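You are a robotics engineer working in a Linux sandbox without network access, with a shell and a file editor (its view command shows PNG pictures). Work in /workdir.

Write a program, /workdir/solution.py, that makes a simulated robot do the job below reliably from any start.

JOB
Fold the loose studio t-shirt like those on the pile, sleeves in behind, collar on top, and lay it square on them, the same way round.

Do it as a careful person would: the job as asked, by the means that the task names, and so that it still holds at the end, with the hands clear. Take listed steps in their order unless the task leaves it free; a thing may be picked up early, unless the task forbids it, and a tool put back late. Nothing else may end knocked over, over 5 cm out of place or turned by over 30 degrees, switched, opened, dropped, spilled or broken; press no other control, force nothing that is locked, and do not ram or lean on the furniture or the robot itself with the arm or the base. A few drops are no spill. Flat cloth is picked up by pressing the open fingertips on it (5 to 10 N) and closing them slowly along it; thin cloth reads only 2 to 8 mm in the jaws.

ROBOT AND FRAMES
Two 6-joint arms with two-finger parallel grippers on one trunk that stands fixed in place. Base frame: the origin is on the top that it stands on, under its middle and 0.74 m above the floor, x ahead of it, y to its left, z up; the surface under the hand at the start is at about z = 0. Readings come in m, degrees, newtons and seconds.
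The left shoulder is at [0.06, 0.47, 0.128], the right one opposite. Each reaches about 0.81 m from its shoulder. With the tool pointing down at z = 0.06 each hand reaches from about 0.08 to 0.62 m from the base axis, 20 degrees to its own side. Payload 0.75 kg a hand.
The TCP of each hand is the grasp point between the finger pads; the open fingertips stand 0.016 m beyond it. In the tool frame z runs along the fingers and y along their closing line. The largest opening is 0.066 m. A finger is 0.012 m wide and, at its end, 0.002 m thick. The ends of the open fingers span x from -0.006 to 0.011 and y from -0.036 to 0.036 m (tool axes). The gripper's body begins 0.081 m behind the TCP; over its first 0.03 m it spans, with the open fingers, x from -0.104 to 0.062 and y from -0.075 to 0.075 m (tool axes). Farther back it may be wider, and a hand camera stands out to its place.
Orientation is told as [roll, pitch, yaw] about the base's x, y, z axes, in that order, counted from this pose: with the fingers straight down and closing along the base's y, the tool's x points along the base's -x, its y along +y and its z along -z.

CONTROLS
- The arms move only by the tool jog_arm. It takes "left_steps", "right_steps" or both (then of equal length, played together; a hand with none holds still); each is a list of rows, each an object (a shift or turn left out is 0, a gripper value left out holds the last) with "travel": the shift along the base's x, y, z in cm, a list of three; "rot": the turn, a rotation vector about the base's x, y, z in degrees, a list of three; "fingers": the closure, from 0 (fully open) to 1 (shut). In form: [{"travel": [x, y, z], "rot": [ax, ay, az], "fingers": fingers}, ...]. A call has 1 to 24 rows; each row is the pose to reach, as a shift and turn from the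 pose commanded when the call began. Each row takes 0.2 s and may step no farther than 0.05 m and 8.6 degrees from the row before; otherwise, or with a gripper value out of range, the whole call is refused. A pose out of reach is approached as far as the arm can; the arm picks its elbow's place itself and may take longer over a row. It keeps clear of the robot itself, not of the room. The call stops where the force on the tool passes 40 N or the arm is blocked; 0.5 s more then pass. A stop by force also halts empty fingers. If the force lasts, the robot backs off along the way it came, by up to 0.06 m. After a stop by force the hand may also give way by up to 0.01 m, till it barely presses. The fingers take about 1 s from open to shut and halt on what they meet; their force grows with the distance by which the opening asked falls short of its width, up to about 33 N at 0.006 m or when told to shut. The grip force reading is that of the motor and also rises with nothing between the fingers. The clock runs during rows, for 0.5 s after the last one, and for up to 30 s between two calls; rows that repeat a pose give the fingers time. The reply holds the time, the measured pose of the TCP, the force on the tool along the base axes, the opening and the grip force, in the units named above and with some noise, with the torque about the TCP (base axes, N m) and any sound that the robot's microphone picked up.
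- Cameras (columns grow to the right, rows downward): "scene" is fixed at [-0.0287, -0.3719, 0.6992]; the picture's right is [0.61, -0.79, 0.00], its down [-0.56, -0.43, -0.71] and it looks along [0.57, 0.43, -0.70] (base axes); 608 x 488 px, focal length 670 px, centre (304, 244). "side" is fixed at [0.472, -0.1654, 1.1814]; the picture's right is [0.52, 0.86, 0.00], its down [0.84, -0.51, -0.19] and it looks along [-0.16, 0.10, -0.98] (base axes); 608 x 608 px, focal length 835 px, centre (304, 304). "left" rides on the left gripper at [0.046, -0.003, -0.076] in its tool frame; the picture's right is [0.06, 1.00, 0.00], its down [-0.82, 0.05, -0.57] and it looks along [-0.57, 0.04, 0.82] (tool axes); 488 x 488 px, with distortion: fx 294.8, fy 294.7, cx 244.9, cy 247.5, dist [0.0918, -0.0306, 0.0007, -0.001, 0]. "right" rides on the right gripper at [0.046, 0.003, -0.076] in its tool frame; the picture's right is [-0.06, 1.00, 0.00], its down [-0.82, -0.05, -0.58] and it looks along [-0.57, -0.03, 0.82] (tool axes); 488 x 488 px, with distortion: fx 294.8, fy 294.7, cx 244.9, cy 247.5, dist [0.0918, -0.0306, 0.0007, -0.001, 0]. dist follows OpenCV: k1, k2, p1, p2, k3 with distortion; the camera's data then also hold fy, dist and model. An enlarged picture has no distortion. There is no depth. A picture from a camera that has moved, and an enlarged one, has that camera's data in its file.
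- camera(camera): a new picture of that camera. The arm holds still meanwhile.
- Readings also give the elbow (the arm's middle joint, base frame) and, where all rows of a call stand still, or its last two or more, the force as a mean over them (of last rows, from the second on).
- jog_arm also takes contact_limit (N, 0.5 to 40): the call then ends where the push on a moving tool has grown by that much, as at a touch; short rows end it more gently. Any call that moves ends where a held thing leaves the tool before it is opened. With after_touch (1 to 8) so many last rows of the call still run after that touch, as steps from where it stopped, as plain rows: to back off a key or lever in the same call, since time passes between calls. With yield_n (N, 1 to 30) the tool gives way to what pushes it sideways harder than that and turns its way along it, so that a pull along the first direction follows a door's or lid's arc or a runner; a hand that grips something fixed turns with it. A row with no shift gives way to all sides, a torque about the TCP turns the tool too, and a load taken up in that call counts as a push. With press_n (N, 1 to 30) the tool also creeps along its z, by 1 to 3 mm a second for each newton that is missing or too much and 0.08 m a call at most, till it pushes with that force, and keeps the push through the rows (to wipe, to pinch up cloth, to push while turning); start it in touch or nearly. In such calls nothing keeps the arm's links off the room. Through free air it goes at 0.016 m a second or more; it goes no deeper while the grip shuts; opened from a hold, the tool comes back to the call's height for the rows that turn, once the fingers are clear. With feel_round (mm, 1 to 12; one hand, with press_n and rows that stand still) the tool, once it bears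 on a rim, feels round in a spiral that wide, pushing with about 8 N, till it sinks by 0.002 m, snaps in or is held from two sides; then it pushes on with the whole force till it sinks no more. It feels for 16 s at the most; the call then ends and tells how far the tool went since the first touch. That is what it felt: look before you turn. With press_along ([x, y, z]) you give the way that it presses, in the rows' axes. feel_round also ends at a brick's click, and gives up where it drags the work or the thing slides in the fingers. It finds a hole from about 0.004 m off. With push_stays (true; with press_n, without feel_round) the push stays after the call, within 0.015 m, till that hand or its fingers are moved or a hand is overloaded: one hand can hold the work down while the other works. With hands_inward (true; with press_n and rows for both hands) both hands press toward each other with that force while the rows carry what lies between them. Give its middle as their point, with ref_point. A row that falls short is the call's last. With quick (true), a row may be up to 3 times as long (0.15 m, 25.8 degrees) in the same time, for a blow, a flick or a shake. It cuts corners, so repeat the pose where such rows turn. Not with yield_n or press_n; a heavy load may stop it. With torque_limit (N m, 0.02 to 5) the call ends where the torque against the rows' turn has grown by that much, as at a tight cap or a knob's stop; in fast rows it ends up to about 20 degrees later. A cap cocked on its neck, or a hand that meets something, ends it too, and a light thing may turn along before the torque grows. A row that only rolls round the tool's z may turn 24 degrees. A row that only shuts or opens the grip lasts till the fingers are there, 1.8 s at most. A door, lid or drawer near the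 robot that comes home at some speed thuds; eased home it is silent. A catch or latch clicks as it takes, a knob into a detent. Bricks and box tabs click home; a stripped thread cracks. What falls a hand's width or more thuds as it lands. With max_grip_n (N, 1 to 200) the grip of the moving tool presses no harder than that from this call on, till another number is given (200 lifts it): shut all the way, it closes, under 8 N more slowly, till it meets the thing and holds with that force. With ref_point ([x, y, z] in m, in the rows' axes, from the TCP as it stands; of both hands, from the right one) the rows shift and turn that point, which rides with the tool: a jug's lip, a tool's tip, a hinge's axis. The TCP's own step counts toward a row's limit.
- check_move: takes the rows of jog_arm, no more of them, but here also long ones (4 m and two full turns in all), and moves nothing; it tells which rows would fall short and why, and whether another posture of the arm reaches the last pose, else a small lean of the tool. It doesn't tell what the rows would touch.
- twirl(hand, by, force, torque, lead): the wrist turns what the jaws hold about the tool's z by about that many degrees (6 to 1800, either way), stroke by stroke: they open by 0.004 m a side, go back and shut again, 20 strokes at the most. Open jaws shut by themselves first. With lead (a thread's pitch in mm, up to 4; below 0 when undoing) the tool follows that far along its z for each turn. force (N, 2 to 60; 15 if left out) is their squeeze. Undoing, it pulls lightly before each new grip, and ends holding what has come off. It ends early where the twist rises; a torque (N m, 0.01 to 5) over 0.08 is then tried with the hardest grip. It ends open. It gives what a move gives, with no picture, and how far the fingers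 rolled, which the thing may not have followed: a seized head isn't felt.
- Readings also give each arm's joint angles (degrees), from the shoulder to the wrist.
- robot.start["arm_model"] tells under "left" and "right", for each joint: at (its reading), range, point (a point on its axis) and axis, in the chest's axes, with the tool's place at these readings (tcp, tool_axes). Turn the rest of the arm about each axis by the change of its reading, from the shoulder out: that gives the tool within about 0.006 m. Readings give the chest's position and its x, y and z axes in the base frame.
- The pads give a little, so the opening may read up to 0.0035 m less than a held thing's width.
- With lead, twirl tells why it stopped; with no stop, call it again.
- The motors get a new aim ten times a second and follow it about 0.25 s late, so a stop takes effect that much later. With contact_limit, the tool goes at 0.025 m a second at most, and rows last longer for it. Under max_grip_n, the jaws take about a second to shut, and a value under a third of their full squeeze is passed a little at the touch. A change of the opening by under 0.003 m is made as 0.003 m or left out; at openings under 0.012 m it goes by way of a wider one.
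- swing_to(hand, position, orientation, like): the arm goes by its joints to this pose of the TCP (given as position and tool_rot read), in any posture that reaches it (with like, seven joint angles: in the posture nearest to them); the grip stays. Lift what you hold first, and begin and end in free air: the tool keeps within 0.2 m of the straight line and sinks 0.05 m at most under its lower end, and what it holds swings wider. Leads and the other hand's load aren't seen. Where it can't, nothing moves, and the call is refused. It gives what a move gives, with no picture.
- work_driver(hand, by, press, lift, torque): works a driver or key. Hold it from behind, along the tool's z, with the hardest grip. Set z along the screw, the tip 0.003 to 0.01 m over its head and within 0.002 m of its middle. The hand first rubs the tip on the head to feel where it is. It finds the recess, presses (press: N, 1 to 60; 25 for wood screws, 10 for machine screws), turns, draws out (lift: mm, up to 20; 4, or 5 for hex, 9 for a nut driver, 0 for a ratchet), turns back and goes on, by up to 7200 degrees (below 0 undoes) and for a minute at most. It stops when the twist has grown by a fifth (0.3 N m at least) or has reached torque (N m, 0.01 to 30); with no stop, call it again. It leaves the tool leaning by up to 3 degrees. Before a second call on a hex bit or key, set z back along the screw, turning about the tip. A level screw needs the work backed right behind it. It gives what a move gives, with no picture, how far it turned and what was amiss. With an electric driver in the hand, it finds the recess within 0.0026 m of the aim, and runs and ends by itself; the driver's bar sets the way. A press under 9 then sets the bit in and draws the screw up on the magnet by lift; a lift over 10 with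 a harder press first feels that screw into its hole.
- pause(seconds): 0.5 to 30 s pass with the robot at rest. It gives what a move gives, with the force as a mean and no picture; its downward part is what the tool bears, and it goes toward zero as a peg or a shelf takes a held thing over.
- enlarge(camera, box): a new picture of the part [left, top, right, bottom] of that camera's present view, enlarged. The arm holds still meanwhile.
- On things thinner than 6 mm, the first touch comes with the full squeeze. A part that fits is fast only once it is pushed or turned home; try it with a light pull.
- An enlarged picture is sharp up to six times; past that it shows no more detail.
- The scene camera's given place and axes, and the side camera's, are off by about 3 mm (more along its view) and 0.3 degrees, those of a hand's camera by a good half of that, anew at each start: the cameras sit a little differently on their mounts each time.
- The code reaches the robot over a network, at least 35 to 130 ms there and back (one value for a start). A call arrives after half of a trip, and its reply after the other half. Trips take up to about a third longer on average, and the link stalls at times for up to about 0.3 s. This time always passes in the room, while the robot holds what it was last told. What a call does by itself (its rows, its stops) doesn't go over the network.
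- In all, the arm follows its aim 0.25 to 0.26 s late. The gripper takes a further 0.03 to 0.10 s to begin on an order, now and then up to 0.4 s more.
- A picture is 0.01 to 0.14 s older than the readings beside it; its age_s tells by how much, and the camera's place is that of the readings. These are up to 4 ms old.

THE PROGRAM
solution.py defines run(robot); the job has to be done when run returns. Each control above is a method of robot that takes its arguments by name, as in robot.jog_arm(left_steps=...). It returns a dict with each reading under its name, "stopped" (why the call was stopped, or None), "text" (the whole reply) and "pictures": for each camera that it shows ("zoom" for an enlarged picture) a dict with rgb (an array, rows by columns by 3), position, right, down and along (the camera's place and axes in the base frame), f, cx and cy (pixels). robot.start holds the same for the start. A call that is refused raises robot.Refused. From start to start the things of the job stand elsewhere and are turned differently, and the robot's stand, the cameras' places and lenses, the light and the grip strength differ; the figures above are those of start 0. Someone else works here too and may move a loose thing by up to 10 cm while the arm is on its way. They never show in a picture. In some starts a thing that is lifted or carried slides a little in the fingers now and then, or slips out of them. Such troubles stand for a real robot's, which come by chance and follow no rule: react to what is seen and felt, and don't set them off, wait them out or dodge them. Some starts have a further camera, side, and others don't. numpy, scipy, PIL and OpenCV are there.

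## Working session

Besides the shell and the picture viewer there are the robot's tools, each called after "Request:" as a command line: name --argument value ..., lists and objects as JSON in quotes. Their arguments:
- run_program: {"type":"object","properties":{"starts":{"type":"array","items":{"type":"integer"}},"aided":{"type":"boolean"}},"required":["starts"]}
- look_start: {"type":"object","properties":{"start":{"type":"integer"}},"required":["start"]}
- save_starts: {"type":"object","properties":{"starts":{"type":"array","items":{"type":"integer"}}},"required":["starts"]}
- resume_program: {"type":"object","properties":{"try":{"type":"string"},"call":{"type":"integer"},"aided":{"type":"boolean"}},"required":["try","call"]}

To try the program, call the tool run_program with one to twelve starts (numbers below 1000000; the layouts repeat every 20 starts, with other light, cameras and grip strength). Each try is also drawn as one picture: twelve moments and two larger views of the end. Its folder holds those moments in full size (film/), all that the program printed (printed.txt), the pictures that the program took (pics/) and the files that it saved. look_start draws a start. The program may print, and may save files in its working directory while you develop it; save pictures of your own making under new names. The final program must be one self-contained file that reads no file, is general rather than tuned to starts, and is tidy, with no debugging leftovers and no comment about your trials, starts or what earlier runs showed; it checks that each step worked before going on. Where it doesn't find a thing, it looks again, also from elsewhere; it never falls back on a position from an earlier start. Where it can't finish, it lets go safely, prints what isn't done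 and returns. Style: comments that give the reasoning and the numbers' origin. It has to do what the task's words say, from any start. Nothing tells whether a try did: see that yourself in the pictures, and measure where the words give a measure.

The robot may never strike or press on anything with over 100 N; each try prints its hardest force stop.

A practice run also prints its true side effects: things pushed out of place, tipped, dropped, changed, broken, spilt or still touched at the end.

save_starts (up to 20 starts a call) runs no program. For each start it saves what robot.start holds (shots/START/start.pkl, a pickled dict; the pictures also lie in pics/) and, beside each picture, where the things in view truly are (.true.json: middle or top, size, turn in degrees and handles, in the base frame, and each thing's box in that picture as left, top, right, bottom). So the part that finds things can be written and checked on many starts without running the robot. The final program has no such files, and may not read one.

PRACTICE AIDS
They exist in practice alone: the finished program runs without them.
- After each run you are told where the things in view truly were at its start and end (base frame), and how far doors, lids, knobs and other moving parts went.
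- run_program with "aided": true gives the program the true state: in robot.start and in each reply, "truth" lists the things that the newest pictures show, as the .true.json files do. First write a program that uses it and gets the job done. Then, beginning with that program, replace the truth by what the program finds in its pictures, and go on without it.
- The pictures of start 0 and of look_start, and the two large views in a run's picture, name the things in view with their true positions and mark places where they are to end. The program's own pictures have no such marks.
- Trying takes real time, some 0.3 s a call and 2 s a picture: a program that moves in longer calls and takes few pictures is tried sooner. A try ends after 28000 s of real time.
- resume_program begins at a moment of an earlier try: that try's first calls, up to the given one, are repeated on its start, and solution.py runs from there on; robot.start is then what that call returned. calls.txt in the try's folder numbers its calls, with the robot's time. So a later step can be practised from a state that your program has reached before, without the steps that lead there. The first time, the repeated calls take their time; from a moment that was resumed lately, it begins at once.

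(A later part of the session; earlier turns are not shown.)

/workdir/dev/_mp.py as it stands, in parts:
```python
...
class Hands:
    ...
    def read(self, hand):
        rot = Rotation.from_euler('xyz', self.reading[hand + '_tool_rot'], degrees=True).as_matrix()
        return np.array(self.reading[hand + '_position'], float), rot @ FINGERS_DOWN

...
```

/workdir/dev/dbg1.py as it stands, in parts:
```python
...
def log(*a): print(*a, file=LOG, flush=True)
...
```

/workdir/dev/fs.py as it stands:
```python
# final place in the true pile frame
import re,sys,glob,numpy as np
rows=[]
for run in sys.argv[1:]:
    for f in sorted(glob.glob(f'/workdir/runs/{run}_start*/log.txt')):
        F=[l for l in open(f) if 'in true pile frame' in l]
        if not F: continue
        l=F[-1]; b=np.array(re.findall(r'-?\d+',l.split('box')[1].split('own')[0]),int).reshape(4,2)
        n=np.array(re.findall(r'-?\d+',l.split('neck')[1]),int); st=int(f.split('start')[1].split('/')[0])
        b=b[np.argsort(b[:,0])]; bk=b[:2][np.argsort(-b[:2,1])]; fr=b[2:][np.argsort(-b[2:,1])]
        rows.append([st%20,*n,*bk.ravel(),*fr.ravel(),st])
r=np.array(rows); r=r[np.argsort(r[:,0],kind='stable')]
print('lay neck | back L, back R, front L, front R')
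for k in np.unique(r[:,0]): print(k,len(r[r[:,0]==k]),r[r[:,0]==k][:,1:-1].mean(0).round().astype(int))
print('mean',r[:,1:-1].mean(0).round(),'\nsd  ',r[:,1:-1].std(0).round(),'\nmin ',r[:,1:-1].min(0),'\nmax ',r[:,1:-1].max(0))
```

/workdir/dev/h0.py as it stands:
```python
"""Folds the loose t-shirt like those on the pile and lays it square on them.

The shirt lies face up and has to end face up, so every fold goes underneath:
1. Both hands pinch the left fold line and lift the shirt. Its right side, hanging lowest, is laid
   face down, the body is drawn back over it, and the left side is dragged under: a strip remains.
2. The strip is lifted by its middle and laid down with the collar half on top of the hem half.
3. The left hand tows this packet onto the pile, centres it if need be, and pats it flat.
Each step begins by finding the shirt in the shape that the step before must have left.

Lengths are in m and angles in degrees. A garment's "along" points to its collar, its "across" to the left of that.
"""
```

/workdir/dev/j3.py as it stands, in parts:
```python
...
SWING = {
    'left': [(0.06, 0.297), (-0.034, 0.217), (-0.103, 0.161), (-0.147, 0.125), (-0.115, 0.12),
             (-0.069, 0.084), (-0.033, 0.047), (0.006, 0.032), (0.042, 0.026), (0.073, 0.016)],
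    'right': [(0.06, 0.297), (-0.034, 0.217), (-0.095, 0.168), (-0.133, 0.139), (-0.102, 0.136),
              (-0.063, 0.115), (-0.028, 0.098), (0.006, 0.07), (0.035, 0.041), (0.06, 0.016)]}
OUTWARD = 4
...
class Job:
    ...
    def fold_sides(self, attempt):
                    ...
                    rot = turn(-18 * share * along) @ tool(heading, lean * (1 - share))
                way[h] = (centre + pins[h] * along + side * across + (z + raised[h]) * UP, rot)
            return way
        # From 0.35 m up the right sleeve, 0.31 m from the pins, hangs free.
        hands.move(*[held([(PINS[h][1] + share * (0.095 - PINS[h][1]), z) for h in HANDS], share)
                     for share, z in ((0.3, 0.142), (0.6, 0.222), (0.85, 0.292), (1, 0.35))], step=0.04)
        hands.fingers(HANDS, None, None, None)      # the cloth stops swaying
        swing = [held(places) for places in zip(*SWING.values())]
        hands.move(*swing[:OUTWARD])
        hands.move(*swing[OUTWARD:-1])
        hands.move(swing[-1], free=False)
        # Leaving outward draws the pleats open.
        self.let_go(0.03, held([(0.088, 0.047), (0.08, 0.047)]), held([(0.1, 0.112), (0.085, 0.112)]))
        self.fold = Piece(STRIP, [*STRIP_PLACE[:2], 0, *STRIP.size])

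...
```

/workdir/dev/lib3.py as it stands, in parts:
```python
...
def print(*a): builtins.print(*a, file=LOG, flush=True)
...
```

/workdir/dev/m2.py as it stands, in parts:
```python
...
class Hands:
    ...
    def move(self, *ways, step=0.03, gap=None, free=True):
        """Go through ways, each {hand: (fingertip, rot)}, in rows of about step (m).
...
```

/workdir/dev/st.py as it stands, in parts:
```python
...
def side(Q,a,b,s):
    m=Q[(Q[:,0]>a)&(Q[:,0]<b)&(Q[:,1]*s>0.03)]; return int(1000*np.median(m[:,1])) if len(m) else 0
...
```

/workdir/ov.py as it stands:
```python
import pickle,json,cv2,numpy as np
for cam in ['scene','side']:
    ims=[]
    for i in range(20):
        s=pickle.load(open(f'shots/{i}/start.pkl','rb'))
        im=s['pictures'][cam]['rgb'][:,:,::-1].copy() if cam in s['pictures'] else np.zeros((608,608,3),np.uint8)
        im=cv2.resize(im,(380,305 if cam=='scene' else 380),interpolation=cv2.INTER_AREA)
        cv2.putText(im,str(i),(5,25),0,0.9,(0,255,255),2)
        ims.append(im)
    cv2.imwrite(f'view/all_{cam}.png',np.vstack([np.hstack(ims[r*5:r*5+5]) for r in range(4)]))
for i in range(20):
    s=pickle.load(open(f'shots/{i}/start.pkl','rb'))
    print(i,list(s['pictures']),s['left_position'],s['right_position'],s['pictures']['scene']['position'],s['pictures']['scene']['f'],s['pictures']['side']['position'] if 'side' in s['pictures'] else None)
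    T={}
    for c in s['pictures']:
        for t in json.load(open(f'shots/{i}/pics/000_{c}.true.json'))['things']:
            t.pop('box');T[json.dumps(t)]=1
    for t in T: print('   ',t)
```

```bash
cd /workdir/runs; cat > ../dev/pk.py <<'E'
import re,sys,glob,numpy as np
ints=lambda s:np.array(re.findall(r'-?\d+',s),int)
for f in sorted(glob.glob(f'/workdir/runs/{sys.argv[1]}_start*/log.txt')):
    L=open(f).read().split('\n'); P=[(l.split()[1],ints(l.split('Rtip')[1])) for l in L if l.startswith('PEEK')]
    print(f.split('start')[1][:4],L[0][:4] if L[0][0]=='K' else '','tip y',[int(p[1]) for t,p in P],'hem y',[int(p[4]) for t,p in P])
    if len(sys.argv)>2:
        for t,p in P[-4:]: print('      ',t,'tip',p[:3],'hem',p[3:6],'R',p[9:12],'L',p[12:])
E
python3 ../dev/pk.py 039 1
```

```text
1601  tip y [83, 82, 82, 82, 82, 83, 83, 83, 83, 83, 83, 83, 25, 47, 57] hem y [101, 100, 99, 99, 99, 100, 101, 101, 101, 101, 101, 101, -50, -16, 2]
       late tip [102  83  53] hem [-202  101  140] R [146  94 344] L [-184   99  344]
       swing4 tip [101  25   4] hem [-185  -50    2] R [ 154 -137  148] L [-181 -151  127]
       swing5 tip [100  47   3] hem [-191  -16    2] R [148  36  45] L [-187   44   20]
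       swing1 tip [103  57   1] hem [-189    2    2] R [152  60  18] L [-184   71   16]
1602  tip y [75, 75, 75, 75, 75, 75, 75, 75, 75, 75, 75, 75, 26, 37, 50] hem y [105, 105, 105, 104, 104, 104, 104, 105, 105, 105, 105, 105, -44, -29, 0]
       late tip [108  75  58] hem [-191  105  141] R [159  95 335] L [-183   93  345]
       swing4 tip [102  26   3] hem [-187  -44    2] R [ 159 -134  136] L [-187 -144  132]
       swing5 tip [101  37   1] hem [-184  -29    2] R [161  35  39] L [-187   40   24]
       swing1 tip [100  50   1] hem [-188    0    1] R [160  58  10] L [-186   73   15]
1603  tip y [96, 96, 95, 95, 94, 94, 95, 95, 94, 94, 94, 94, 33, 44, 59] hem y [81, 81, 81, 82, 83, 83, 83, 83, 84, 84, 84, 84, -54, -22, 5]
       late tip [106  94  64] hem [-201   84  140] R [152  95 355] L [-184   96  345]
       swing4 tip [100  33   4] hem [-198  -54    2] R [ 153 -133  146] L [-185 -146  124]
       swing5 tip [98 44  3] hem [-198  -22    2] R [153  35  42] L [-184   41   24]
       swing1 tip [98 59  1] hem [-201    5    1] R [154  59  18] L [-185   72   15]
1608  tip y [97, 98, 99, 99, 99, 98, 99, 99, 99, 99, 99, 99, 39, 54, 73] hem y [94, 92, 92, 92, 94, 93, 94, 95, 95, 95, 95, 95, -49, -21, 2]
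       late tip [115  99  73] hem [-192   95  151] R [164 101 356] L [-182   98  353]
       swing4 tip [109  39   5] hem [-189  -49    2] R [ 164 -136  144] L [-180 -148  124]
       swing5 tip [107  54   3] hem [-187  -21    2] R [163  34  41] L [-182   40   21]
       swing1 tip [109  73   1] hem [-188    2    1] R [167  60  20] L [-182   72   13]
1616  tip y [93, 93, 93, 93, 93, 94, 94, 94, 94, 94, 94, 94, 53, 67, 84] hem y [86, 87, 88, 89, 89, 88, 88, 88, 88, 88, 88, 88, -55, -32, -2]
       late tip [118  94  67] hem [-191   88  130] R [162  96 356] L [-182  100  337]
       swing4 tip [84 53  5] hem [-209  -55    2] R [ 160 -134  140] L [-183 -149  131]
       swing5 tip [83 67  4] hem [-200  -32    2] R [163  35  40] L [-184   41   25]
       swing1 tip [84 84  2] hem [-199   -2    1] R [164  61  18] L [-181   74   19]
1626  tip y [89, 90, 91, 93, 94, 91, 92, 92, 92, 92, 92, 92, 35, 57, 75] hem y [92, 94, 95, 96, 96, 90, 95, 91, 93, 93, 93, 93, -62, -16, 13]
       late tip [106  92  70] hem [-199   93  153] R [160  96 353] L [-182   97  350]
       swing4 tip [91 35  5] hem [-205  -62    2] R [ 164 -133  137] L [-185 -146  129]
       swing5 tip [92 57  4] hem [-200  -16    2] R [161  32  42] L [-187   40   23]
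       swing1 tip [94 75  1] hem [-198   13    2] R [163  59  15] L [-183   73   17]
```

```bash
cd /workdir/runs; python3 - <<'E'
import glob,cv2,numpy as np,os
rows=[]
for s in (1601,1602,1603,1608,1616,1626):
    fs=sorted(glob.glob(f'039_start{s}/pics/*side.png'),key=lambda f:int(os.path.basename(f).split('_')[0]))
    rows.append([cv2.imread(f)[200:560,100:460] for f in (fs[-4],fs[-1])])
print(len(fs))
cv2.imwrite('/workdir/view/m.png',np.vstack([np.hstack([cv2.resize(r[i],(300,300)) for r in rows]) for i in range(2)]))
E
ls 039_start1601/film | head -20
```

```text
19
00_0s.png
01_3s.png
02_9s.png
03_15s.png
04_15s.png
05_26s.png
06_31s.png
07_40s.png
08_46s.png
09_53s.png
10_54s.png
11_56s.png
```

View /workdir/view/m.png

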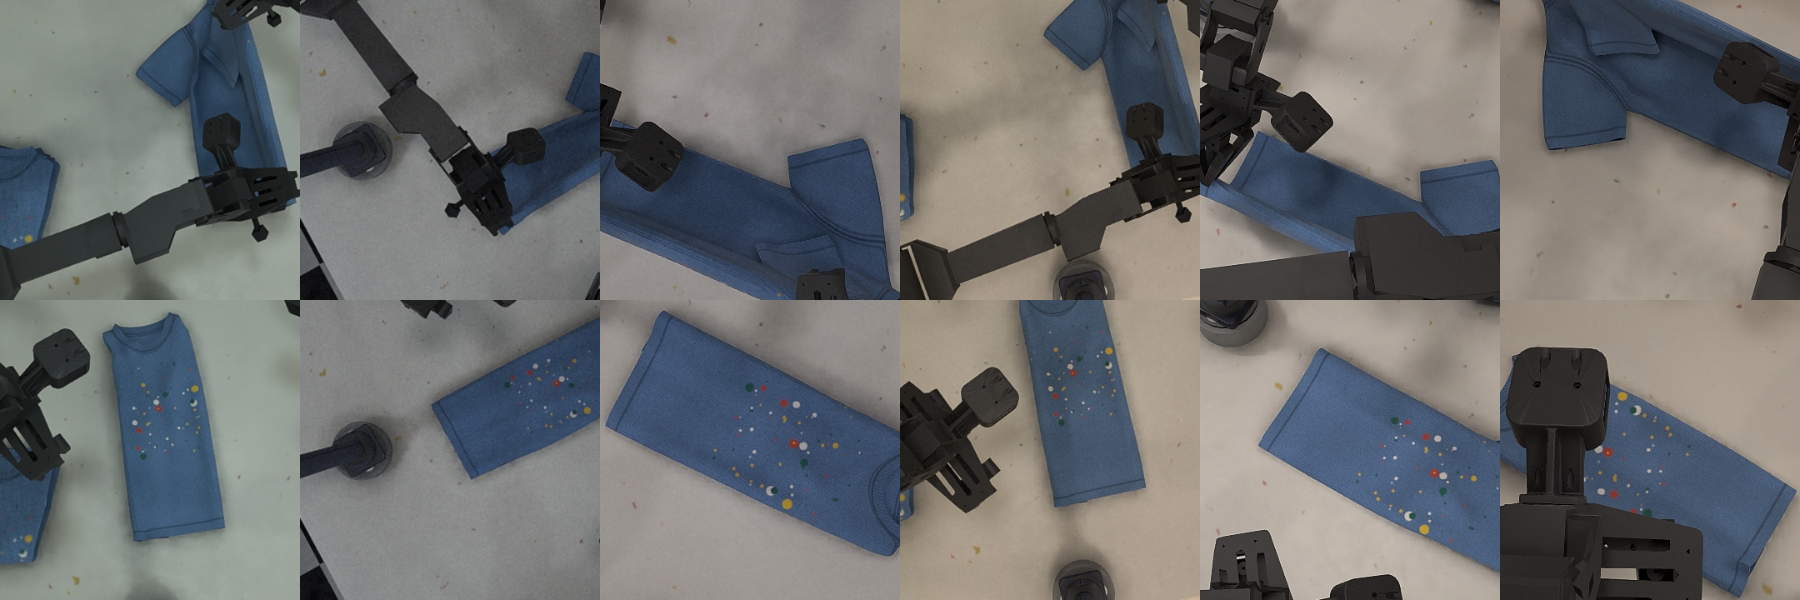

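```bash
cd /workdir/dev; cat > le.py <<'E'
import re,sys,glob,numpy as np
ints=lambda s:np.array(re.findall(r'-?\d+',s),int)
A=[]
for run in sys.argv[1:]:
  for f in sorted(glob.glob(f'/workdir/runs/{run}_start*/log.txt')):
    L=open(f).read().split('\n'); st=int(f.split('start')[1].split('/')[0])
    try:
        iS=[i for i,l in enumerate(L) if l.startswith('S ')][0]; ip=[i for i,l in enumerate(L[:iS]) if l.startswith('pinch')][-1]; iP=[i for i,l in enumerate(L) if l.startswith('P ')][0]
    except IndexError: continue
    T=[l for l in L[ip:iS] if l.startswith('t=')][:5]
    e=[[ints(x.split(']')[0])[1:] for x in l.split('err=')[1:]] for l in T]; e=np.array(e)  # move, hand, (y,z)
    s=ints(L[iS+1].split('own')[1]); tips=ints(L[ip+1])
    A.append([st,tips[2],*e[:,0].ravel(),s[3]-s[9],s[1]-s[9],int(L[iS].split()[2]),int(L[iP].split()[2])])
A=np.array(A); N='st lz liftY liftZ topY topZ outY outZ retY retZ endY endZ hemR hemL W pW'.split()
print(*[n.rjust(5) for n in N]); print(*['%5.1f'%a for a in A.mean(0)]); print(*['%5.1f'%a for a in A.std(0)])
for j in (12,14): print(*['%5.1f'%a for a in np.corrcoef(A.T)[j]],N[j])
for r in A[np.argsort(-A[:,14])][:8]: print(*['%5d'%a for a in r])
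E
python3 le.py 031 033 036 037
```

```text
   st    lz liftY liftZ  topY  topZ  outY  outZ  retY  retZ  endY  endZ  hemR  hemL     W    pW
1338.6   3.3   1.2  -2.5   0.5  -7.0   0.9   4.2  -1.4  -2.4   0.0   0.2 -13.7  18.8 151.6 171.9
145.9   3.3   1.9   6.0   2.7   7.2   2.5   4.5   1.4   3.3   0.8   0.9   9.9   7.7   4.4   9.2
  0.1   0.2   0.2  -0.3   0.1   0.4  -0.1  -0.4   0.1  -0.1   0.2   0.0   1.0   0.0  -0.8  -0.5 hemR
 -0.1  -0.3  -0.3   0.2  -0.2  -0.4   0.2   0.5  -0.1   0.1  -0.2   0.1  -0.8   0.2   1.0   0.6 W
 1112    -5     0     4     4   -12    -2     2    -2    -1    -1     1   -30    30   162   177
 1408     1     3    -7    -4    -8     3     9    -1    -1    -1     0   -27    21   160   187
 1512    -1     0     7    -4   -29     7    17    -3     0     0     0   -33    19   160   183
 1501    -1     1    -3    -5   -13     7    14    -2    -3     0     2   -26    42   160   191
 1122     1     5    -7    -5    -8     2    10    -2     0     2     0   -24    12   158   186
 1126     0     1    -7     0    -1     0     3    -2    -1     0     0   -25    11   158   173
 1405     5     1    -4     1    -4     1     4     0    -3     0     0   -11    24   155   161
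 1102     3    -1    -5     1   -12     2    12    -2    -1     0    -1   -18    13   155   180
```

```bash
cd /workdir/dev; python3 - <<'E'
s=open('j3.py').read()
s=s.replace("""    'left': [(0.06, 0.297), (-0.034, 0.217), (-0.103, 0.161), (-0.147, 0.125), (-0.115, 0.12),""","""    'left': [(0.06, 0.297), (-0.034, 0.219), (-0.103, 0.164), (-0.147, 0.128), (-0.115, 0.122),""")
s=s.replace("""(-0.034, 0.217), (-0.095, 0.168), (-0.133, 0.139), (-0.102, 0.136),
              (-0.063, 0.115), (-0.028, 0.098), (0.006, 0.07), (0.035, 0.041), (0.06, 0.016)]}""","""(-0.034, 0.218), (-0.096, 0.169), (-0.135, 0.139), (-0.104, 0.135),
              (-0.065, 0.114), (-0.03, 0.097), (0.003, 0.069), (0.032, 0.04), (0.057, 0.016)]}""")
s=s.replace("""        hands.move(*swing[:OUTWARD])
        hands.move(*swing[OUTWARD:-1])
""","""        # Each halt lets the hands learn their miss, which changes as the joints reverse.
        for leg in (swing[:2], swing[2:OUTWARD], swing[OUTWARD:-1]):
            hands.move(*leg)
""")
open('j4.py','w').write(s)
E
diff j3.py j4.py; ./mk.sh h0.py m2.py p2.py j4.py dbg1.py; OMP_NUM_THREADS=1 python3 fake2.py 1 2 8 2>&1 | tail -5
```

```text
24c24
<     'left': [(0.06, 0.297), (-0.034, 0.217), (-0.103, 0.161), (-0.147, 0.125), (-0.115, 0.12),
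---
>     'left': [(0.06, 0.297), (-0.034, 0.219), (-0.103, 0.164), (-0.147, 0.128), (-0.115, 0.122),
26,27c26,27
<     'right': [(0.06, 0.297), (-0.034, 0.217), (-0.095, 0.168), (-0.133, 0.139), (-0.102, 0.136),
<               (-0.063, 0.115), (-0.028, 0.098), (0.006, 0.07), (0.035, 0.041), (0.06, 0.016)]}
---
>     'right': [(0.06, 0.297), (-0.034, 0.218), (-0.096, 0.169), (-0.135, 0.139), (-0.104, 0.135),
>               (-0.065, 0.114), (-0.03, 0.097), (0.003, 0.069), (0.032, 0.04), (0.057, 0.016)]}
245,246c245,247
<         hands.move(*swing[:OUTWARD])
<         hands.move(*swing[OUTWARD:-1])
---
>         # Each halt lets the hands learn their miss, which changes as the joints reverse.
>         for leg in (swing[:2], swing[2:OUTWARD], swing[OUTWARD:-1]):
>             hands.move(*leg)
built
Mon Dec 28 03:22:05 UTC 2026
1 100
2 107
8 106
```

Request:
run_program --starts '[1501,1502,1503,1508,1512,1516,1608,1612,1613,1614,1621,1622]' --aided true

```text
start 1501: the program ran to its end; ended at 125 s after 81 calls; force stops 0; side effects: none; picture: runs/040_start1501/film.png
truly, at the start (base frame, m): blue studio t-shirt middle [0.427, -0.1, 0.002], its own corners (two of the hem, then the upper outer ends) [[0.212, 0.036, 0.002], [0.233, -0.264, 0.003], [0.544, -0.322, 0.003], [0.512, 0.137, 0.003]], the middle of its top edge [0.607, -0.087, 0.002], 100% lying open; folded blue t-shirt middle [0.249, 0.219, 0.03], turned -107.0 degrees; folded blue t-shirt middle [0.249, 0.21, 0.01], turned -110.0 degrees
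truly, at the end (base frame, m): blue studio t-shirt middle [0.24, 0.224, 0.053], its own corners (two of the hem, then the upper outer ends) [[0.329, 0.259, 0.043], [0.3, 0.141, 0.045], [0.297, 0.242, 0.053], [0.279, 0.174, 0.062]], the middle of its top edge [0.338, 0.204, 0.044], 29% lying open; folded blue t-shirt middle [0.249, 0.219, 0.03], turned -107.0 degrees; folded blue t-shirt middle [0.249, 0.21, 0.01], turned -110.0 degrees
pinch 0.0038 0.0038
S 382 155
pinch 0.007 0.0084
P 192 179
NOTE 99.6 stopped in row 8 (left hand): the held thing left the tool; the commanded pose i []
pinch 0.0091
seen [-92  92  93 -97]
seen [-92  89  97 -97]

start 1502: the program ran to its end; ended at 119 s after 81 calls; force stops 0; side effects: none; picture: runs/040_start1502/film.png
truly, at the start (base frame, m): blue studio t-shirt middle [0.302, -0.11, 0.002], its own corners (two of the hem, then the upper outer ends) [[0.106, 0.053, 0.002], [0.088, -0.248, 0.002], [0.388, -0.346, 0.003], [0.417, 0.113, 0.003]], the middle of its top edge [0.482, -0.121, 0.002], 100% lying open; folded blue t-shirt middle [0.308, 0.332, 0.03], turned -111.0 degrees; folded blue t-shirt middle [0.307, 0.323, 0.01], turned -113.0 degrees
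truly, at the end (base frame, m): blue studio t-shirt middle [0.299, 0.331, 0.053], its own corners (two of the hem, then the upper outer ends) [[0.387, 0.326, 0.052], [0.361, 0.269, 0.046], [0.357, 0.337, 0.054], [0.347, 0.29, 0.056]], the middle of its top edge [0.394, 0.303, 0.044], 28% lying open; folded blue t-shirt middle [0.308, 0.332, 0.03], turned -111.0 degrees; folded blue t-shirt middle [0.307, 0.323, 0.01], turned -113.0 degrees
pinch 0.0039 0.0039
S 383 154
pinch 0.0078 0.0066
P 186 176
NOTE 90.5 stopped in row 8 (left hand): the held thing left the tool; the commanded pose i []
pinch 0.0082
seen [-91  91  90 -98]
seen [-92  94  83 -98]

start 1503: the program ran to its end; ended at 118 s after 79 calls; force stops 0; side effects: none; picture: runs/040_start1503/film.png
truly, at the start (base frame, m): blue studio t-shirt middle [0.431, -0.099, 0.002], its own corners (two of the hem, then the upper outer ends) [[0.215, 0.037, 0.002], [0.237, -0.264, 0.002], [0.548, -0.321, 0.003], [0.515, 0.138, 0.003]], the middle of its top edge [0.61, -0.085, 0.002], 100% lying open; folded blue t-shirt middle [0.255, 0.233, 0.03], turned -102.0 degrees; folded blue t-shirt middle [0.257, 0.225, 0.01], turned -104.0 degrees
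truly, at the end (base frame, m): blue studio t-shirt middle [0.249, 0.24, 0.053], its own corners (two of the hem, then the upper outer ends) [[0.338, 0.259, 0.044], [0.329, 0.193, 0.047], [0.298, 0.279, 0.05], [0.294, 0.185, 0.056]], the middle of its top edge [0.343, 0.218, 0.044], 27% lying open; folded blue t-shirt middle [0.255, 0.233, 0.03], turned -102.0 degrees; folded blue t-shirt middle [0.257, 0.225, 0.01], turned -104.0 degrees
pinch 0.0048 0.0043
S 385 148
pinch 0.0066 0.0066
P 195 169
pinch 0.0107
seen [-96  84  90 -90]
seen [-96  88  91 -90]

start 1508: the program ran to its end; ended at 120 s after 81 calls; force stops 0; side effects: none; picture: runs/040_start1508/film.png
truly, at the start (base frame, m): blue studio t-shirt middle [0.369, -0.095, 0.002], its own corners (two of the hem, then the upper outer ends) [[0.148, 0.03, 0.002], [0.183, -0.269, 0.002], [0.496, -0.312, 0.003], [0.442, 0.145, 0.003]], the middle of its top edge [0.548, -0.074, 0.002], 100% lying open; folded blue t-shirt middle [0.274, 0.321, 0.03], turned -95.0 degrees; folded blue t-shirt middle [0.279, 0.314, 0.01], turned -97.0 degrees
truly, at the end (base frame, m): blue studio t-shirt middle [0.259, 0.32, 0.051], its own corners (two of the hem, then the upper outer ends) [[0.354, 0.348, 0.044], [0.336, 0.262, 0.049], [0.318, 0.319, 0.046], [0.295, 0.279, 0.055]], the middle of its top edge [0.363, 0.336, 0.044], 30% lying open; folded blue t-shirt middle [0.274, 0.321, 0.03], turned -95.0 degrees; folded blue t-shirt middle [0.279, 0.314, 0.01], turned -97.0 degrees
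pinch 0.0039 0.0036
S 389 151
pinch 0.0066 0.006
P 195 181
pinch 0.0063
seen [-98  81  94 -96]
seen [-100   81   90  -96]

start 1512: the program ran to its end; ended at 144 s after 100 calls; force stops 0; side effects: none; picture: runs/040_start1512/film.png
truly, at the start (base frame, m): blue studio t-shirt middle [0.37, -0.194, 0.002], its own corners (two of the hem, then the upper outer ends) [[0.149, -0.068, 0.002], [0.183, -0.368, 0.002], [0.496, -0.411, 0.003], [0.444, 0.046, 0.003]], the middle of its top edge [0.549, -0.174, 0.002], 100% lying open; folded blue t-shirt middle [0.264, 0.213, 0.03], turned -59.0 degrees; folded blue t-shirt middle [0.271, 0.21, 0.01], turned -62.0 degrees
truly, at the end (base frame, m): blue studio t-shirt middle [0.25, 0.207, 0.053], its own corners (two of the hem, then the upper outer ends) [[0.295, 0.296, 0.045], [0.343, 0.22, 0.046], [0.274, 0.268, 0.051], [0.306, 0.165, 0.058]], the middle of its top edge [0.345, 0.246, 0.042], 27% lying open; folded blue t-shirt middle [0.264, 0.213, 0.03], turned -59.0 degrees; folded blue t-shirt middle [0.271, 0.21, 0.01], turned -62.0 degrees
pinch 0.0034 0.0036
pinch 0.0084 0.0045
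S 387 146
pinch 0.0058 0.007
P 192 167
pinch 0.0092
seen [-95  86  99 -84]
seen [-97  85 101 -83]

start 1516: the program ran to its end; ended at 114 s after 81 calls; force stops 0; side effects: none; picture: runs/040_start1516/film.png
truly, at the start (base frame, m): blue studio t-shirt middle [0.35, -0.132, 0.002], its own corners (two of the hem, then the upper outer ends) [[0.133, 0.002, 0.002], [0.158, -0.298, 0.002], [0.469, -0.353, 0.003], [0.432, 0.106, 0.003]], the middle of its top edge [0.529, -0.117, 0.002], 100% lying open; folded blue t-shirt middle [0.325, 0.286, 0.03], turned -68.0 degrees; folded blue t-shirt middle [0.332, 0.287, 0.01], turned -70.0 degrees
truly, at the end (base frame, m): blue studio t-shirt middle [0.317, 0.289, 0.053], its own corners (two of the hem, then the upper outer ends) [[0.378, 0.361, 0.051], [0.401, 0.296, 0.048], [0.337, 0.342, 0.059], [0.376, 0.264, 0.055]], the middle of its top edge [0.408, 0.339, 0.042], 28% lying open; folded blue t-shirt middle [0.325, 0.286, 0.03], turned -68.0 degrees; folded blue t-shirt middle [0.332, 0.287, 0.01], turned -70.0 degrees
pinch 0.0038 0.0038
S 383 152
pinch 0.0066 0.0073
P 196 167
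pinch 0.0123
seen [-85  99  88 -81]
seen [-86  98  92 -80]

start 1608: the program ran to its end; ended at 140 s after 81 calls; force stops 0; side effects: none; picture: runs/040_start1608/film.png
truly, at the start (base frame, m): blue studio t-shirt middle [0.369, -0.095, 0.002], its own corners (two of the hem, then the upper outer ends) [[0.148, 0.03, 0.002], [0.183, -0.269, 0.002], [0.496, -0.312, 0.003], [0.442, 0.145, 0.003]], the middle of its top edge [0.548, -0.074, 0.002], 100% lying open; folded blue t-shirt middle [0.274, 0.321, 0.03], turned -95.0 degrees; folded blue t-shirt middle [0.279, 0.314, 0.01], turned -97.0 degrees
truly, at the end (base frame, m): blue studio t-shirt middle [0.264, 0.318, 0.054], its own corners (two of the hem, then the upper outer ends) [[0.352, 0.344, 0.049], [0.338, 0.266, 0.045], [0.3, 0.314, 0.049], [0.324, 0.279, 0.053]], the middle of its top edge [0.361, 0.299, 0.042], 27% lying open; folded blue t-shirt middle [0.274, 0.321, 0.03], turned -95.0 degrees; folded blue t-shirt middle [0.279, 0.314, 0.01], turned -97.0 degrees
pinch 0.004 0.0043
S 384 148
pinch 0.0075 0.0083
P 189 166
NOTE 107.3 stopped in row 6 (left hand): the held thing left the tool; the commanded pose i []
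pinch 0.0106
seen [-94  68  85 -94]
seen [-93  69  82 -95]

start 1612: the program ran to its end; ended at 158 s after 100 calls; force stops 0; side effects: none; picture: runs/040_start1612/film.png
truly, at the start (base frame, m): blue studio t-shirt middle [0.37, -0.194, 0.002], its own corners (two of the hem, then the upper outer ends) [[0.149, -0.068, 0.002], [0.183, -0.368, 0.002], [0.496, -0.411, 0.003], [0.444, 0.046, 0.003]], the middle of its top edge [0.549, -0.174, 0.002], 100% lying open; folded blue t-shirt middle [0.264, 0.213, 0.03], turned -59.0 degrees; folded blue t-shirt middle [0.271, 0.21, 0.01], turned -62.0 degrees
truly, at the end (base frame, m): blue studio t-shirt middle [0.255, 0.212, 0.052], its own corners (two of the hem, then the upper outer ends) [[0.313, 0.284, 0.045], [0.348, 0.213, 0.046], [0.278, 0.265, 0.05], [0.325, 0.234, 0.047]], the middle of its top edge [0.34, 0.261, 0.042], 29% lying open; folded blue t-shirt middle [0.264, 0.213, 0.03], turned -59.0 degrees; folded blue t-shirt middle [0.271, 0.21, 0.01], turned -62.0 degrees
pinch 0.0024 0.003
pinch 0.0035 0.0039
S 385 149
pinch 0.0056 0.0065
P 192 174
pinch 0.0075
seen [-90  89 100 -89]
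seen [-90  89 104 -87]

start 1613: the program ran to its end; ended at 142 s after 102 calls; force stops 0; side effects: none; picture: runs/040_start1613/film.png
truly, at the start (base frame, m): blue studio t-shirt middle [0.398, -0.153, 0.002], its own corners (two of the hem, then the upper outer ends) [[0.187, -0.01, 0.002], [0.199, -0.311, 0.002], [0.507, -0.379, 0.003], [0.49, 0.081, 0.003]], the middle of its top edge [0.578, -0.146, 0.002], 100% lying open; folded blue t-shirt middle [0.223, 0.242, 0.03], turned -113.0 degrees; folded blue t-shirt middle [0.222, 0.233, 0.01], turned -116.0 degrees
truly, at the end (base frame, m): blue studio t-shirt middle [0.212, 0.247, 0.053], its own corners (two of the hem, then the upper outer ends) [[0.292, 0.239, 0.054], [0.277, 0.186, 0.05], [0.275, 0.229, 0.049], [0.239, 0.2, 0.064]], the middle of its top edge [0.304, 0.22, 0.046], 28% lying open; folded blue t-shirt middle [0.223, 0.242, 0.03], turned -113.0 degrees; folded blue t-shirt middle [0.222, 0.233, 0.01], turned -116.0 degrees
pinch 0.0031 0.0066
pinch 0.0043 0.0043
S 386 148
pinch 0.0078 0.0062
P 195 172
pinch 0.0097
seen [-86  91  93 -91]
seen [-85  87  92 -91]

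start 1614: the program ran to its end; ended at 122 s after 81 calls; force stops 0; side effects: none; picture: runs/040_start1614/film.png
truly, at the start (base frame, m): blue studio t-shirt middle [0.392, -0.082, 0.002], its own corners (two of the hem, then the upper outer ends) [[0.174, 0.05, 0.002], [0.201, -0.25, 0.002], [0.513, -0.302, 0.003], [0.471, 0.157, 0.003]], the middle of its top edge [0.571, -0.065, 0.002], 100% lying open; folded blue t-shirt middle [0.196, 0.229, 0.03], turned -86.0 degrees; folded blue t-shirt middle [0.203, 0.223, 0.01], turned -89.0 degrees
truly, at the end (base frame, m): blue studio t-shirt middle [0.189, 0.235, 0.054], its own corners (two of the hem, then the upper outer ends) [[0.271, 0.307, 0.049], [0.28, 0.208, 0.046], [0.226, 0.286, 0.06], [0.228, 0.181, 0.056]], the middle of its top edge [0.289, 0.241, 0.042], 25% lying open; folded blue t-shirt middle [0.196, 0.229, 0.03], turned -86.0 degrees; folded blue t-shirt middle [0.203, 0.223, 0.01], turned -89.0 degrees
pinch 0.0035 0.0039
S 385 147
pinch 0.0085 0.0072
P 191 168
pinch 0.0111
seen [-90  95  83 -80]
seen [-90  93  85 -81]

start 1621: the program ran to its end; ended at 126 s after 81 calls; force stops 0; side effects: none; picture: runs/040_start1621/film.png
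truly, at the start (base frame, m): blue studio t-shirt middle [0.427, -0.1, 0.002], its own corners (two of the hem, then the upper outer ends) [[0.212, 0.036, 0.002], [0.233, -0.264, 0.003], [0.544, -0.322, 0.003], [0.512, 0.137, 0.003]], the middle of its top edge [0.607, -0.087, 0.002], 100% lying open; folded blue t-shirt middle [0.249, 0.219, 0.03], turned -107.0 degrees; folded blue t-shirt middle [0.249, 0.21, 0.01], turned -110.0 degrees
truly, at the end (base frame, m): blue studio t-shirt middle [0.237, 0.218, 0.053], its own corners (two of the hem, then the upper outer ends) [[0.316, 0.221, 0.046], [0.285, 0.144, 0.049], [0.301, 0.203, 0.05], [0.281, 0.169, 0.061]], the middle of its top edge [0.341, 0.212, 0.042], 29% lying open; folded blue t-shirt middle [0.249, 0.219, 0.03], turned -107.0 degrees; folded blue t-shirt middle [0.249, 0.21, 0.01], turned -110.0 degrees
pinch 0.0036 0.0027
S 383 151
pinch 0.0066 0.0058
P 193 189
pinch 0.0068
seen [ -90   99   87 -109]
seen [ -91  100   87 -110]

start 1622: the program ran to its end; ended at 127 s after 81 calls; force stops 0; side effects: none; picture: runs/040_start1622/film.png
truly, at the start (base frame, m): blue studio t-shirt middle [0.302, -0.11, 0.002], its own corners (two of the hem, then the upper outer ends) [[0.106, 0.053, 0.002], [0.088, -0.248, 0.002], [0.388, -0.346, 0.003], [0.417, 0.113, 0.003]], the middle of its top edge [0.482, -0.121, 0.002], 100% lying open; folded blue t-shirt middle [0.308, 0.332, 0.03], turned -111.0 degrees; folded blue t-shirt middle [0.307, 0.323, 0.01], turned -113.0 degrees
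truly, at the end (base frame, m): blue studio t-shirt middle [0.297, 0.328, 0.052], its own corners (two of the hem, then the upper outer ends) [[0.385, 0.328, 0.047], [0.353, 0.253, 0.05], [0.354, 0.295, 0.047], [0.353, 0.301, 0.051]], the middle of its top edge [0.403, 0.315, 0.046], 31% lying open; folded blue t-shirt middle [0.308, 0.332, 0.03], turned -111.0 degrees; folded blue t-shirt middle [0.307, 0.323, 0.01], turned -113.0 degrees
pinch 0.005 0.0038
S 387 157
pinch 0.0071 0.0063
P 195 184
NOTE 98.0 stopped in row 7 (left hand): the held thing left the tool; the commanded pose i []
pinch 0.0071
seen [ -94   98   91 -107]
seen [ -95  101   88 -102]
```

```bash
cd /workdir/dev; python3 ab.py 040; python3 fs.py 040 | tail -4; python3 - <<'E'
import re,glob
for f in sorted(glob.glob('/workdir/runs/040_start*/log.txt')):
    L=open(f).read().split('\n'); iS=[i for i,l in enumerate(L) if l.startswith('S ')][0]; ip=[i for i,l in enumerate(L[:iS]) if l.startswith('pinch')][-1]
    T=[l for l in L[ip:iS] if l.startswith('t=')][:6]
    print(f[-12:-8],*['/'.join(x.split(']')[0].split()[-1] for x in l.split('err=')[1:]).rjust(8) for l in T])
E
python3 ov.py 040 $(ls ../runs | grep ^040 | sed 's/.*start//' | paste -sd,) 0.15 left:-1:P
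```

```text
               neck  Rtip   R-n  Ltip   L-n  hemR  hemL     W     e    tz pRtip    pW
040      1501    -4    61    66   -67   -63    -7    59   155    10     6    28   179
040      1502     8    66    58   -54   -62     1    25   154     3     0    18   176
040      1503    -1    70    71   -56   -55     8    37   148     7     4    44   169
040      1508     0    53    53   -60   -61    12    31   151     6     7   -16   181
040      1512     0    78    77   -56   -56     6    34   146     2     3    52   167
040      1516     0    64    63   -64   -64    -5    28   152     2     1    38   167
040      1608     2    75    73   -52   -55     2    36   148     4     5    15   166
040      1612     3    69    66   -58   -61     0    24   149     5     4    39   174
040      1613     4    74    70   -53   -58    11    27   148     1     8     4   172
040      1614     3    76    73   -45   -48     5    34   147     6     6    52   168
040      1621    -6    58    65   -34   -27     2    37   151     7     6   -15   189
040      1622     7    56    49   -53   -61     3    29   157     3     1   -23   184
040      mean     1    67    65   -54   -56     3    34   150     4     4    19   174 12
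           sd   4.2   7.9   8.2   8.3   9.7   5.8   9.0   3.3   2.5   2.5  25.9   7.2
mean [ 90.   8. -92.  77. -96. -76.  79.  86.  79. -86.] 
sd   [ 4. 12.  4.  4.  7.  7. 11. 15. 10. 15.] 
min  [  83  -14 -103   72 -110  -89   64   55   64 -104] 
max  [ 97  23 -86  83 -87 -63  97 106  94 -53]
1501   -4/-21    -19/5     15/4      1/1    -5/-1      1/1
1502     -6/8   -5/-17      6/2     2/-2     -2/1     -1/1
1503   -3/-22    -4/12      3/1      1/0    -3/-3      1/1
1508   -7/-19      3/0     -1/5     -1/0      1/0      1/0
1512    6/-16    -27/6     13/2     2/-1      0/0      0/0
1516      4/4  -12/-18      5/7     2/-6     -5/4    -1/-2
1608   -7/-16     0/12    -1/-5      1/2      0/0      2/0
1612     7/10  -14/-16     -2/4     2/-1     -2/0      1/0
1613    -3/-1   -1/-12      0/2      1/1    -2/-1      1/0
1614   -5/-18     -2/7      2/2      2/2     1/-3      0/0
1621     -6/1  -15/-14     14/2      0/0     -1/2     -1/0
1622     -6/9   -6/-18      6/4     2/-1     -1/1     0/-2
```

View /workdir/view/m.png

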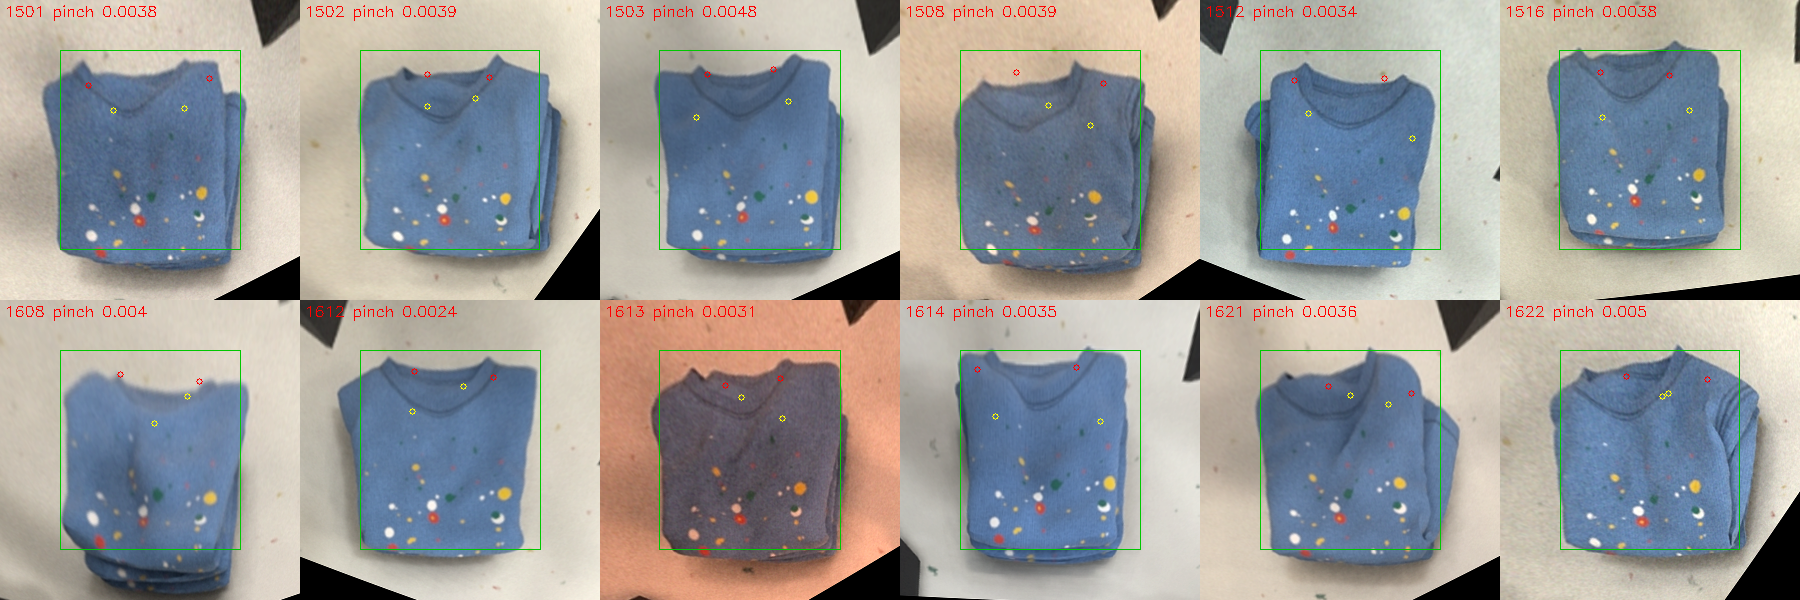

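```bash
cd /workdir/runs; sed -n 30,50p 040_start1622/calls.txt | cut -c1-110; grep -n "^pile\|^S \|^t=" 040_start1622/log.txt | cut -c1-60 | sed -n 12,22p; sed -n 1,25p ../dev/common.py | cut -c1-200
```

```text
30 45.7 s jog_arm
31 48.4 s jog_arm
32 48.4 s camera
33 48.6 s camera
34 48.7 s camera
35 50.4 s jog_arm
36 50.6 s camera
37 53.1 s jog_arm
38 54.5 s jog_arm
39 54.5 s camera
40 54.7 s camera
41 55.6 s jog_arm
42 56.5 s jog_arm
43 58.1 s jog_arm
44 67.3 s jog_arm
45 68.1 s jog_arm
46 69.6 s jog_arm
47 72.4 s jog_arm
48 75.0 s jog_arm
49 75.9 s jog_arm
50 76.9 s jog_arm
23:t=37.0 left [ 150 -109  219] err=[2 4 6] w=0.0042 q=[80. 
24:t=38.8 left [ 150 -222  128] err=[ 1 -1  2] w=0.0042 q=[8
25:t=41.5 left [150 -33  26] err=[-3 -1 -1] w=0.0042 q=[80. 
26:t=42.5 left [150  -2  16] err=[-1 -1  0] w=0.0042 q=[ 78.
27:t=44.7 left [150  13  47] err=[-3 -2  0] w=0.0302 q=[ 78.
28:t=45.7 left [150  25 112] err=[-2  0  0] w=0.0302 q=[ 78.
29:t=48.4 left [254  85 334] err=[ 0  2 -1] w=0.0659 q=[63. 
30:t=50.4 left [320 240 220] err=[-3 -1  4] w=0.0659 q=[42. 
32:S 387 157
34:t=53.1 left [332 124 160] err=[ 1  1 -3] w=0.0659 q=[ 40.
35:t=54.5 left [329 -11  81] err=[ 0  1 -1] w=0.0601 q=[ 53.
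import pickle,json,cv2,numpy as np,glob,os
np.set_printoptions(precision=4, suppress=True, linewidth=200)
def load(i):
    s=pickle.load(open(f'/workdir/shots/{i}/start.pkl','rb'))
    sh=None;piles={}
    for c in s['pictures']:
        for t in json.load(open(f'/workdir/shots/{i}/pics/000_{c}.true.json'))['things']:
            if 'own_corners' in t: sh=t
            elif 'size' in t: piles[t['centre'][2]]=t
    return s,sh,[piles[k] for k in sorted(piles)]
def loadpic(f):
    p=json.load(open(f[:-4]+'.json'))
    p={k:(np.array(v) if isinstance(v,list) else v) for k,v in p.items()}
    p['rgb']=cv2.imread(f)[:,:,::-1].copy(); return p
def frame(sh):
    c=np.array(sh['own_corners'])[:,:2]; n=np.array(sh['neck'][:2])
    o=(c[0]+c[1])/2; d=(c[0]-c[1])+(c[3]-c[2]); v=d/np.linalg.norm(d); u=np.array([v[1],-v[0]])
    return o,u,v
def project(p,X):
    R=np.array([p['right'],p['down'],p['along']]); Y=(X-p['position'])@R.T
    x,y=Y[...,0]/Y[...,2],Y[...,1]/Y[...,2]
    if 'dist' in p:
        k1,k2,p1,p2,k3=p['dist']; r2=np.minimum(x*x+y*y,2.2); g=1+k1*r2+k2*r2*r2+k3*r2**3
        x,y=x*g+2*p1*x*y+p2*(r2+2*x*x),y*g+p1*(r2+2*y*y)+2*p2*x*y
    out=np.stack([x*p['f']+p['cx'],y*p.get('fy',p['f'])+p['cy']],-1)
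```

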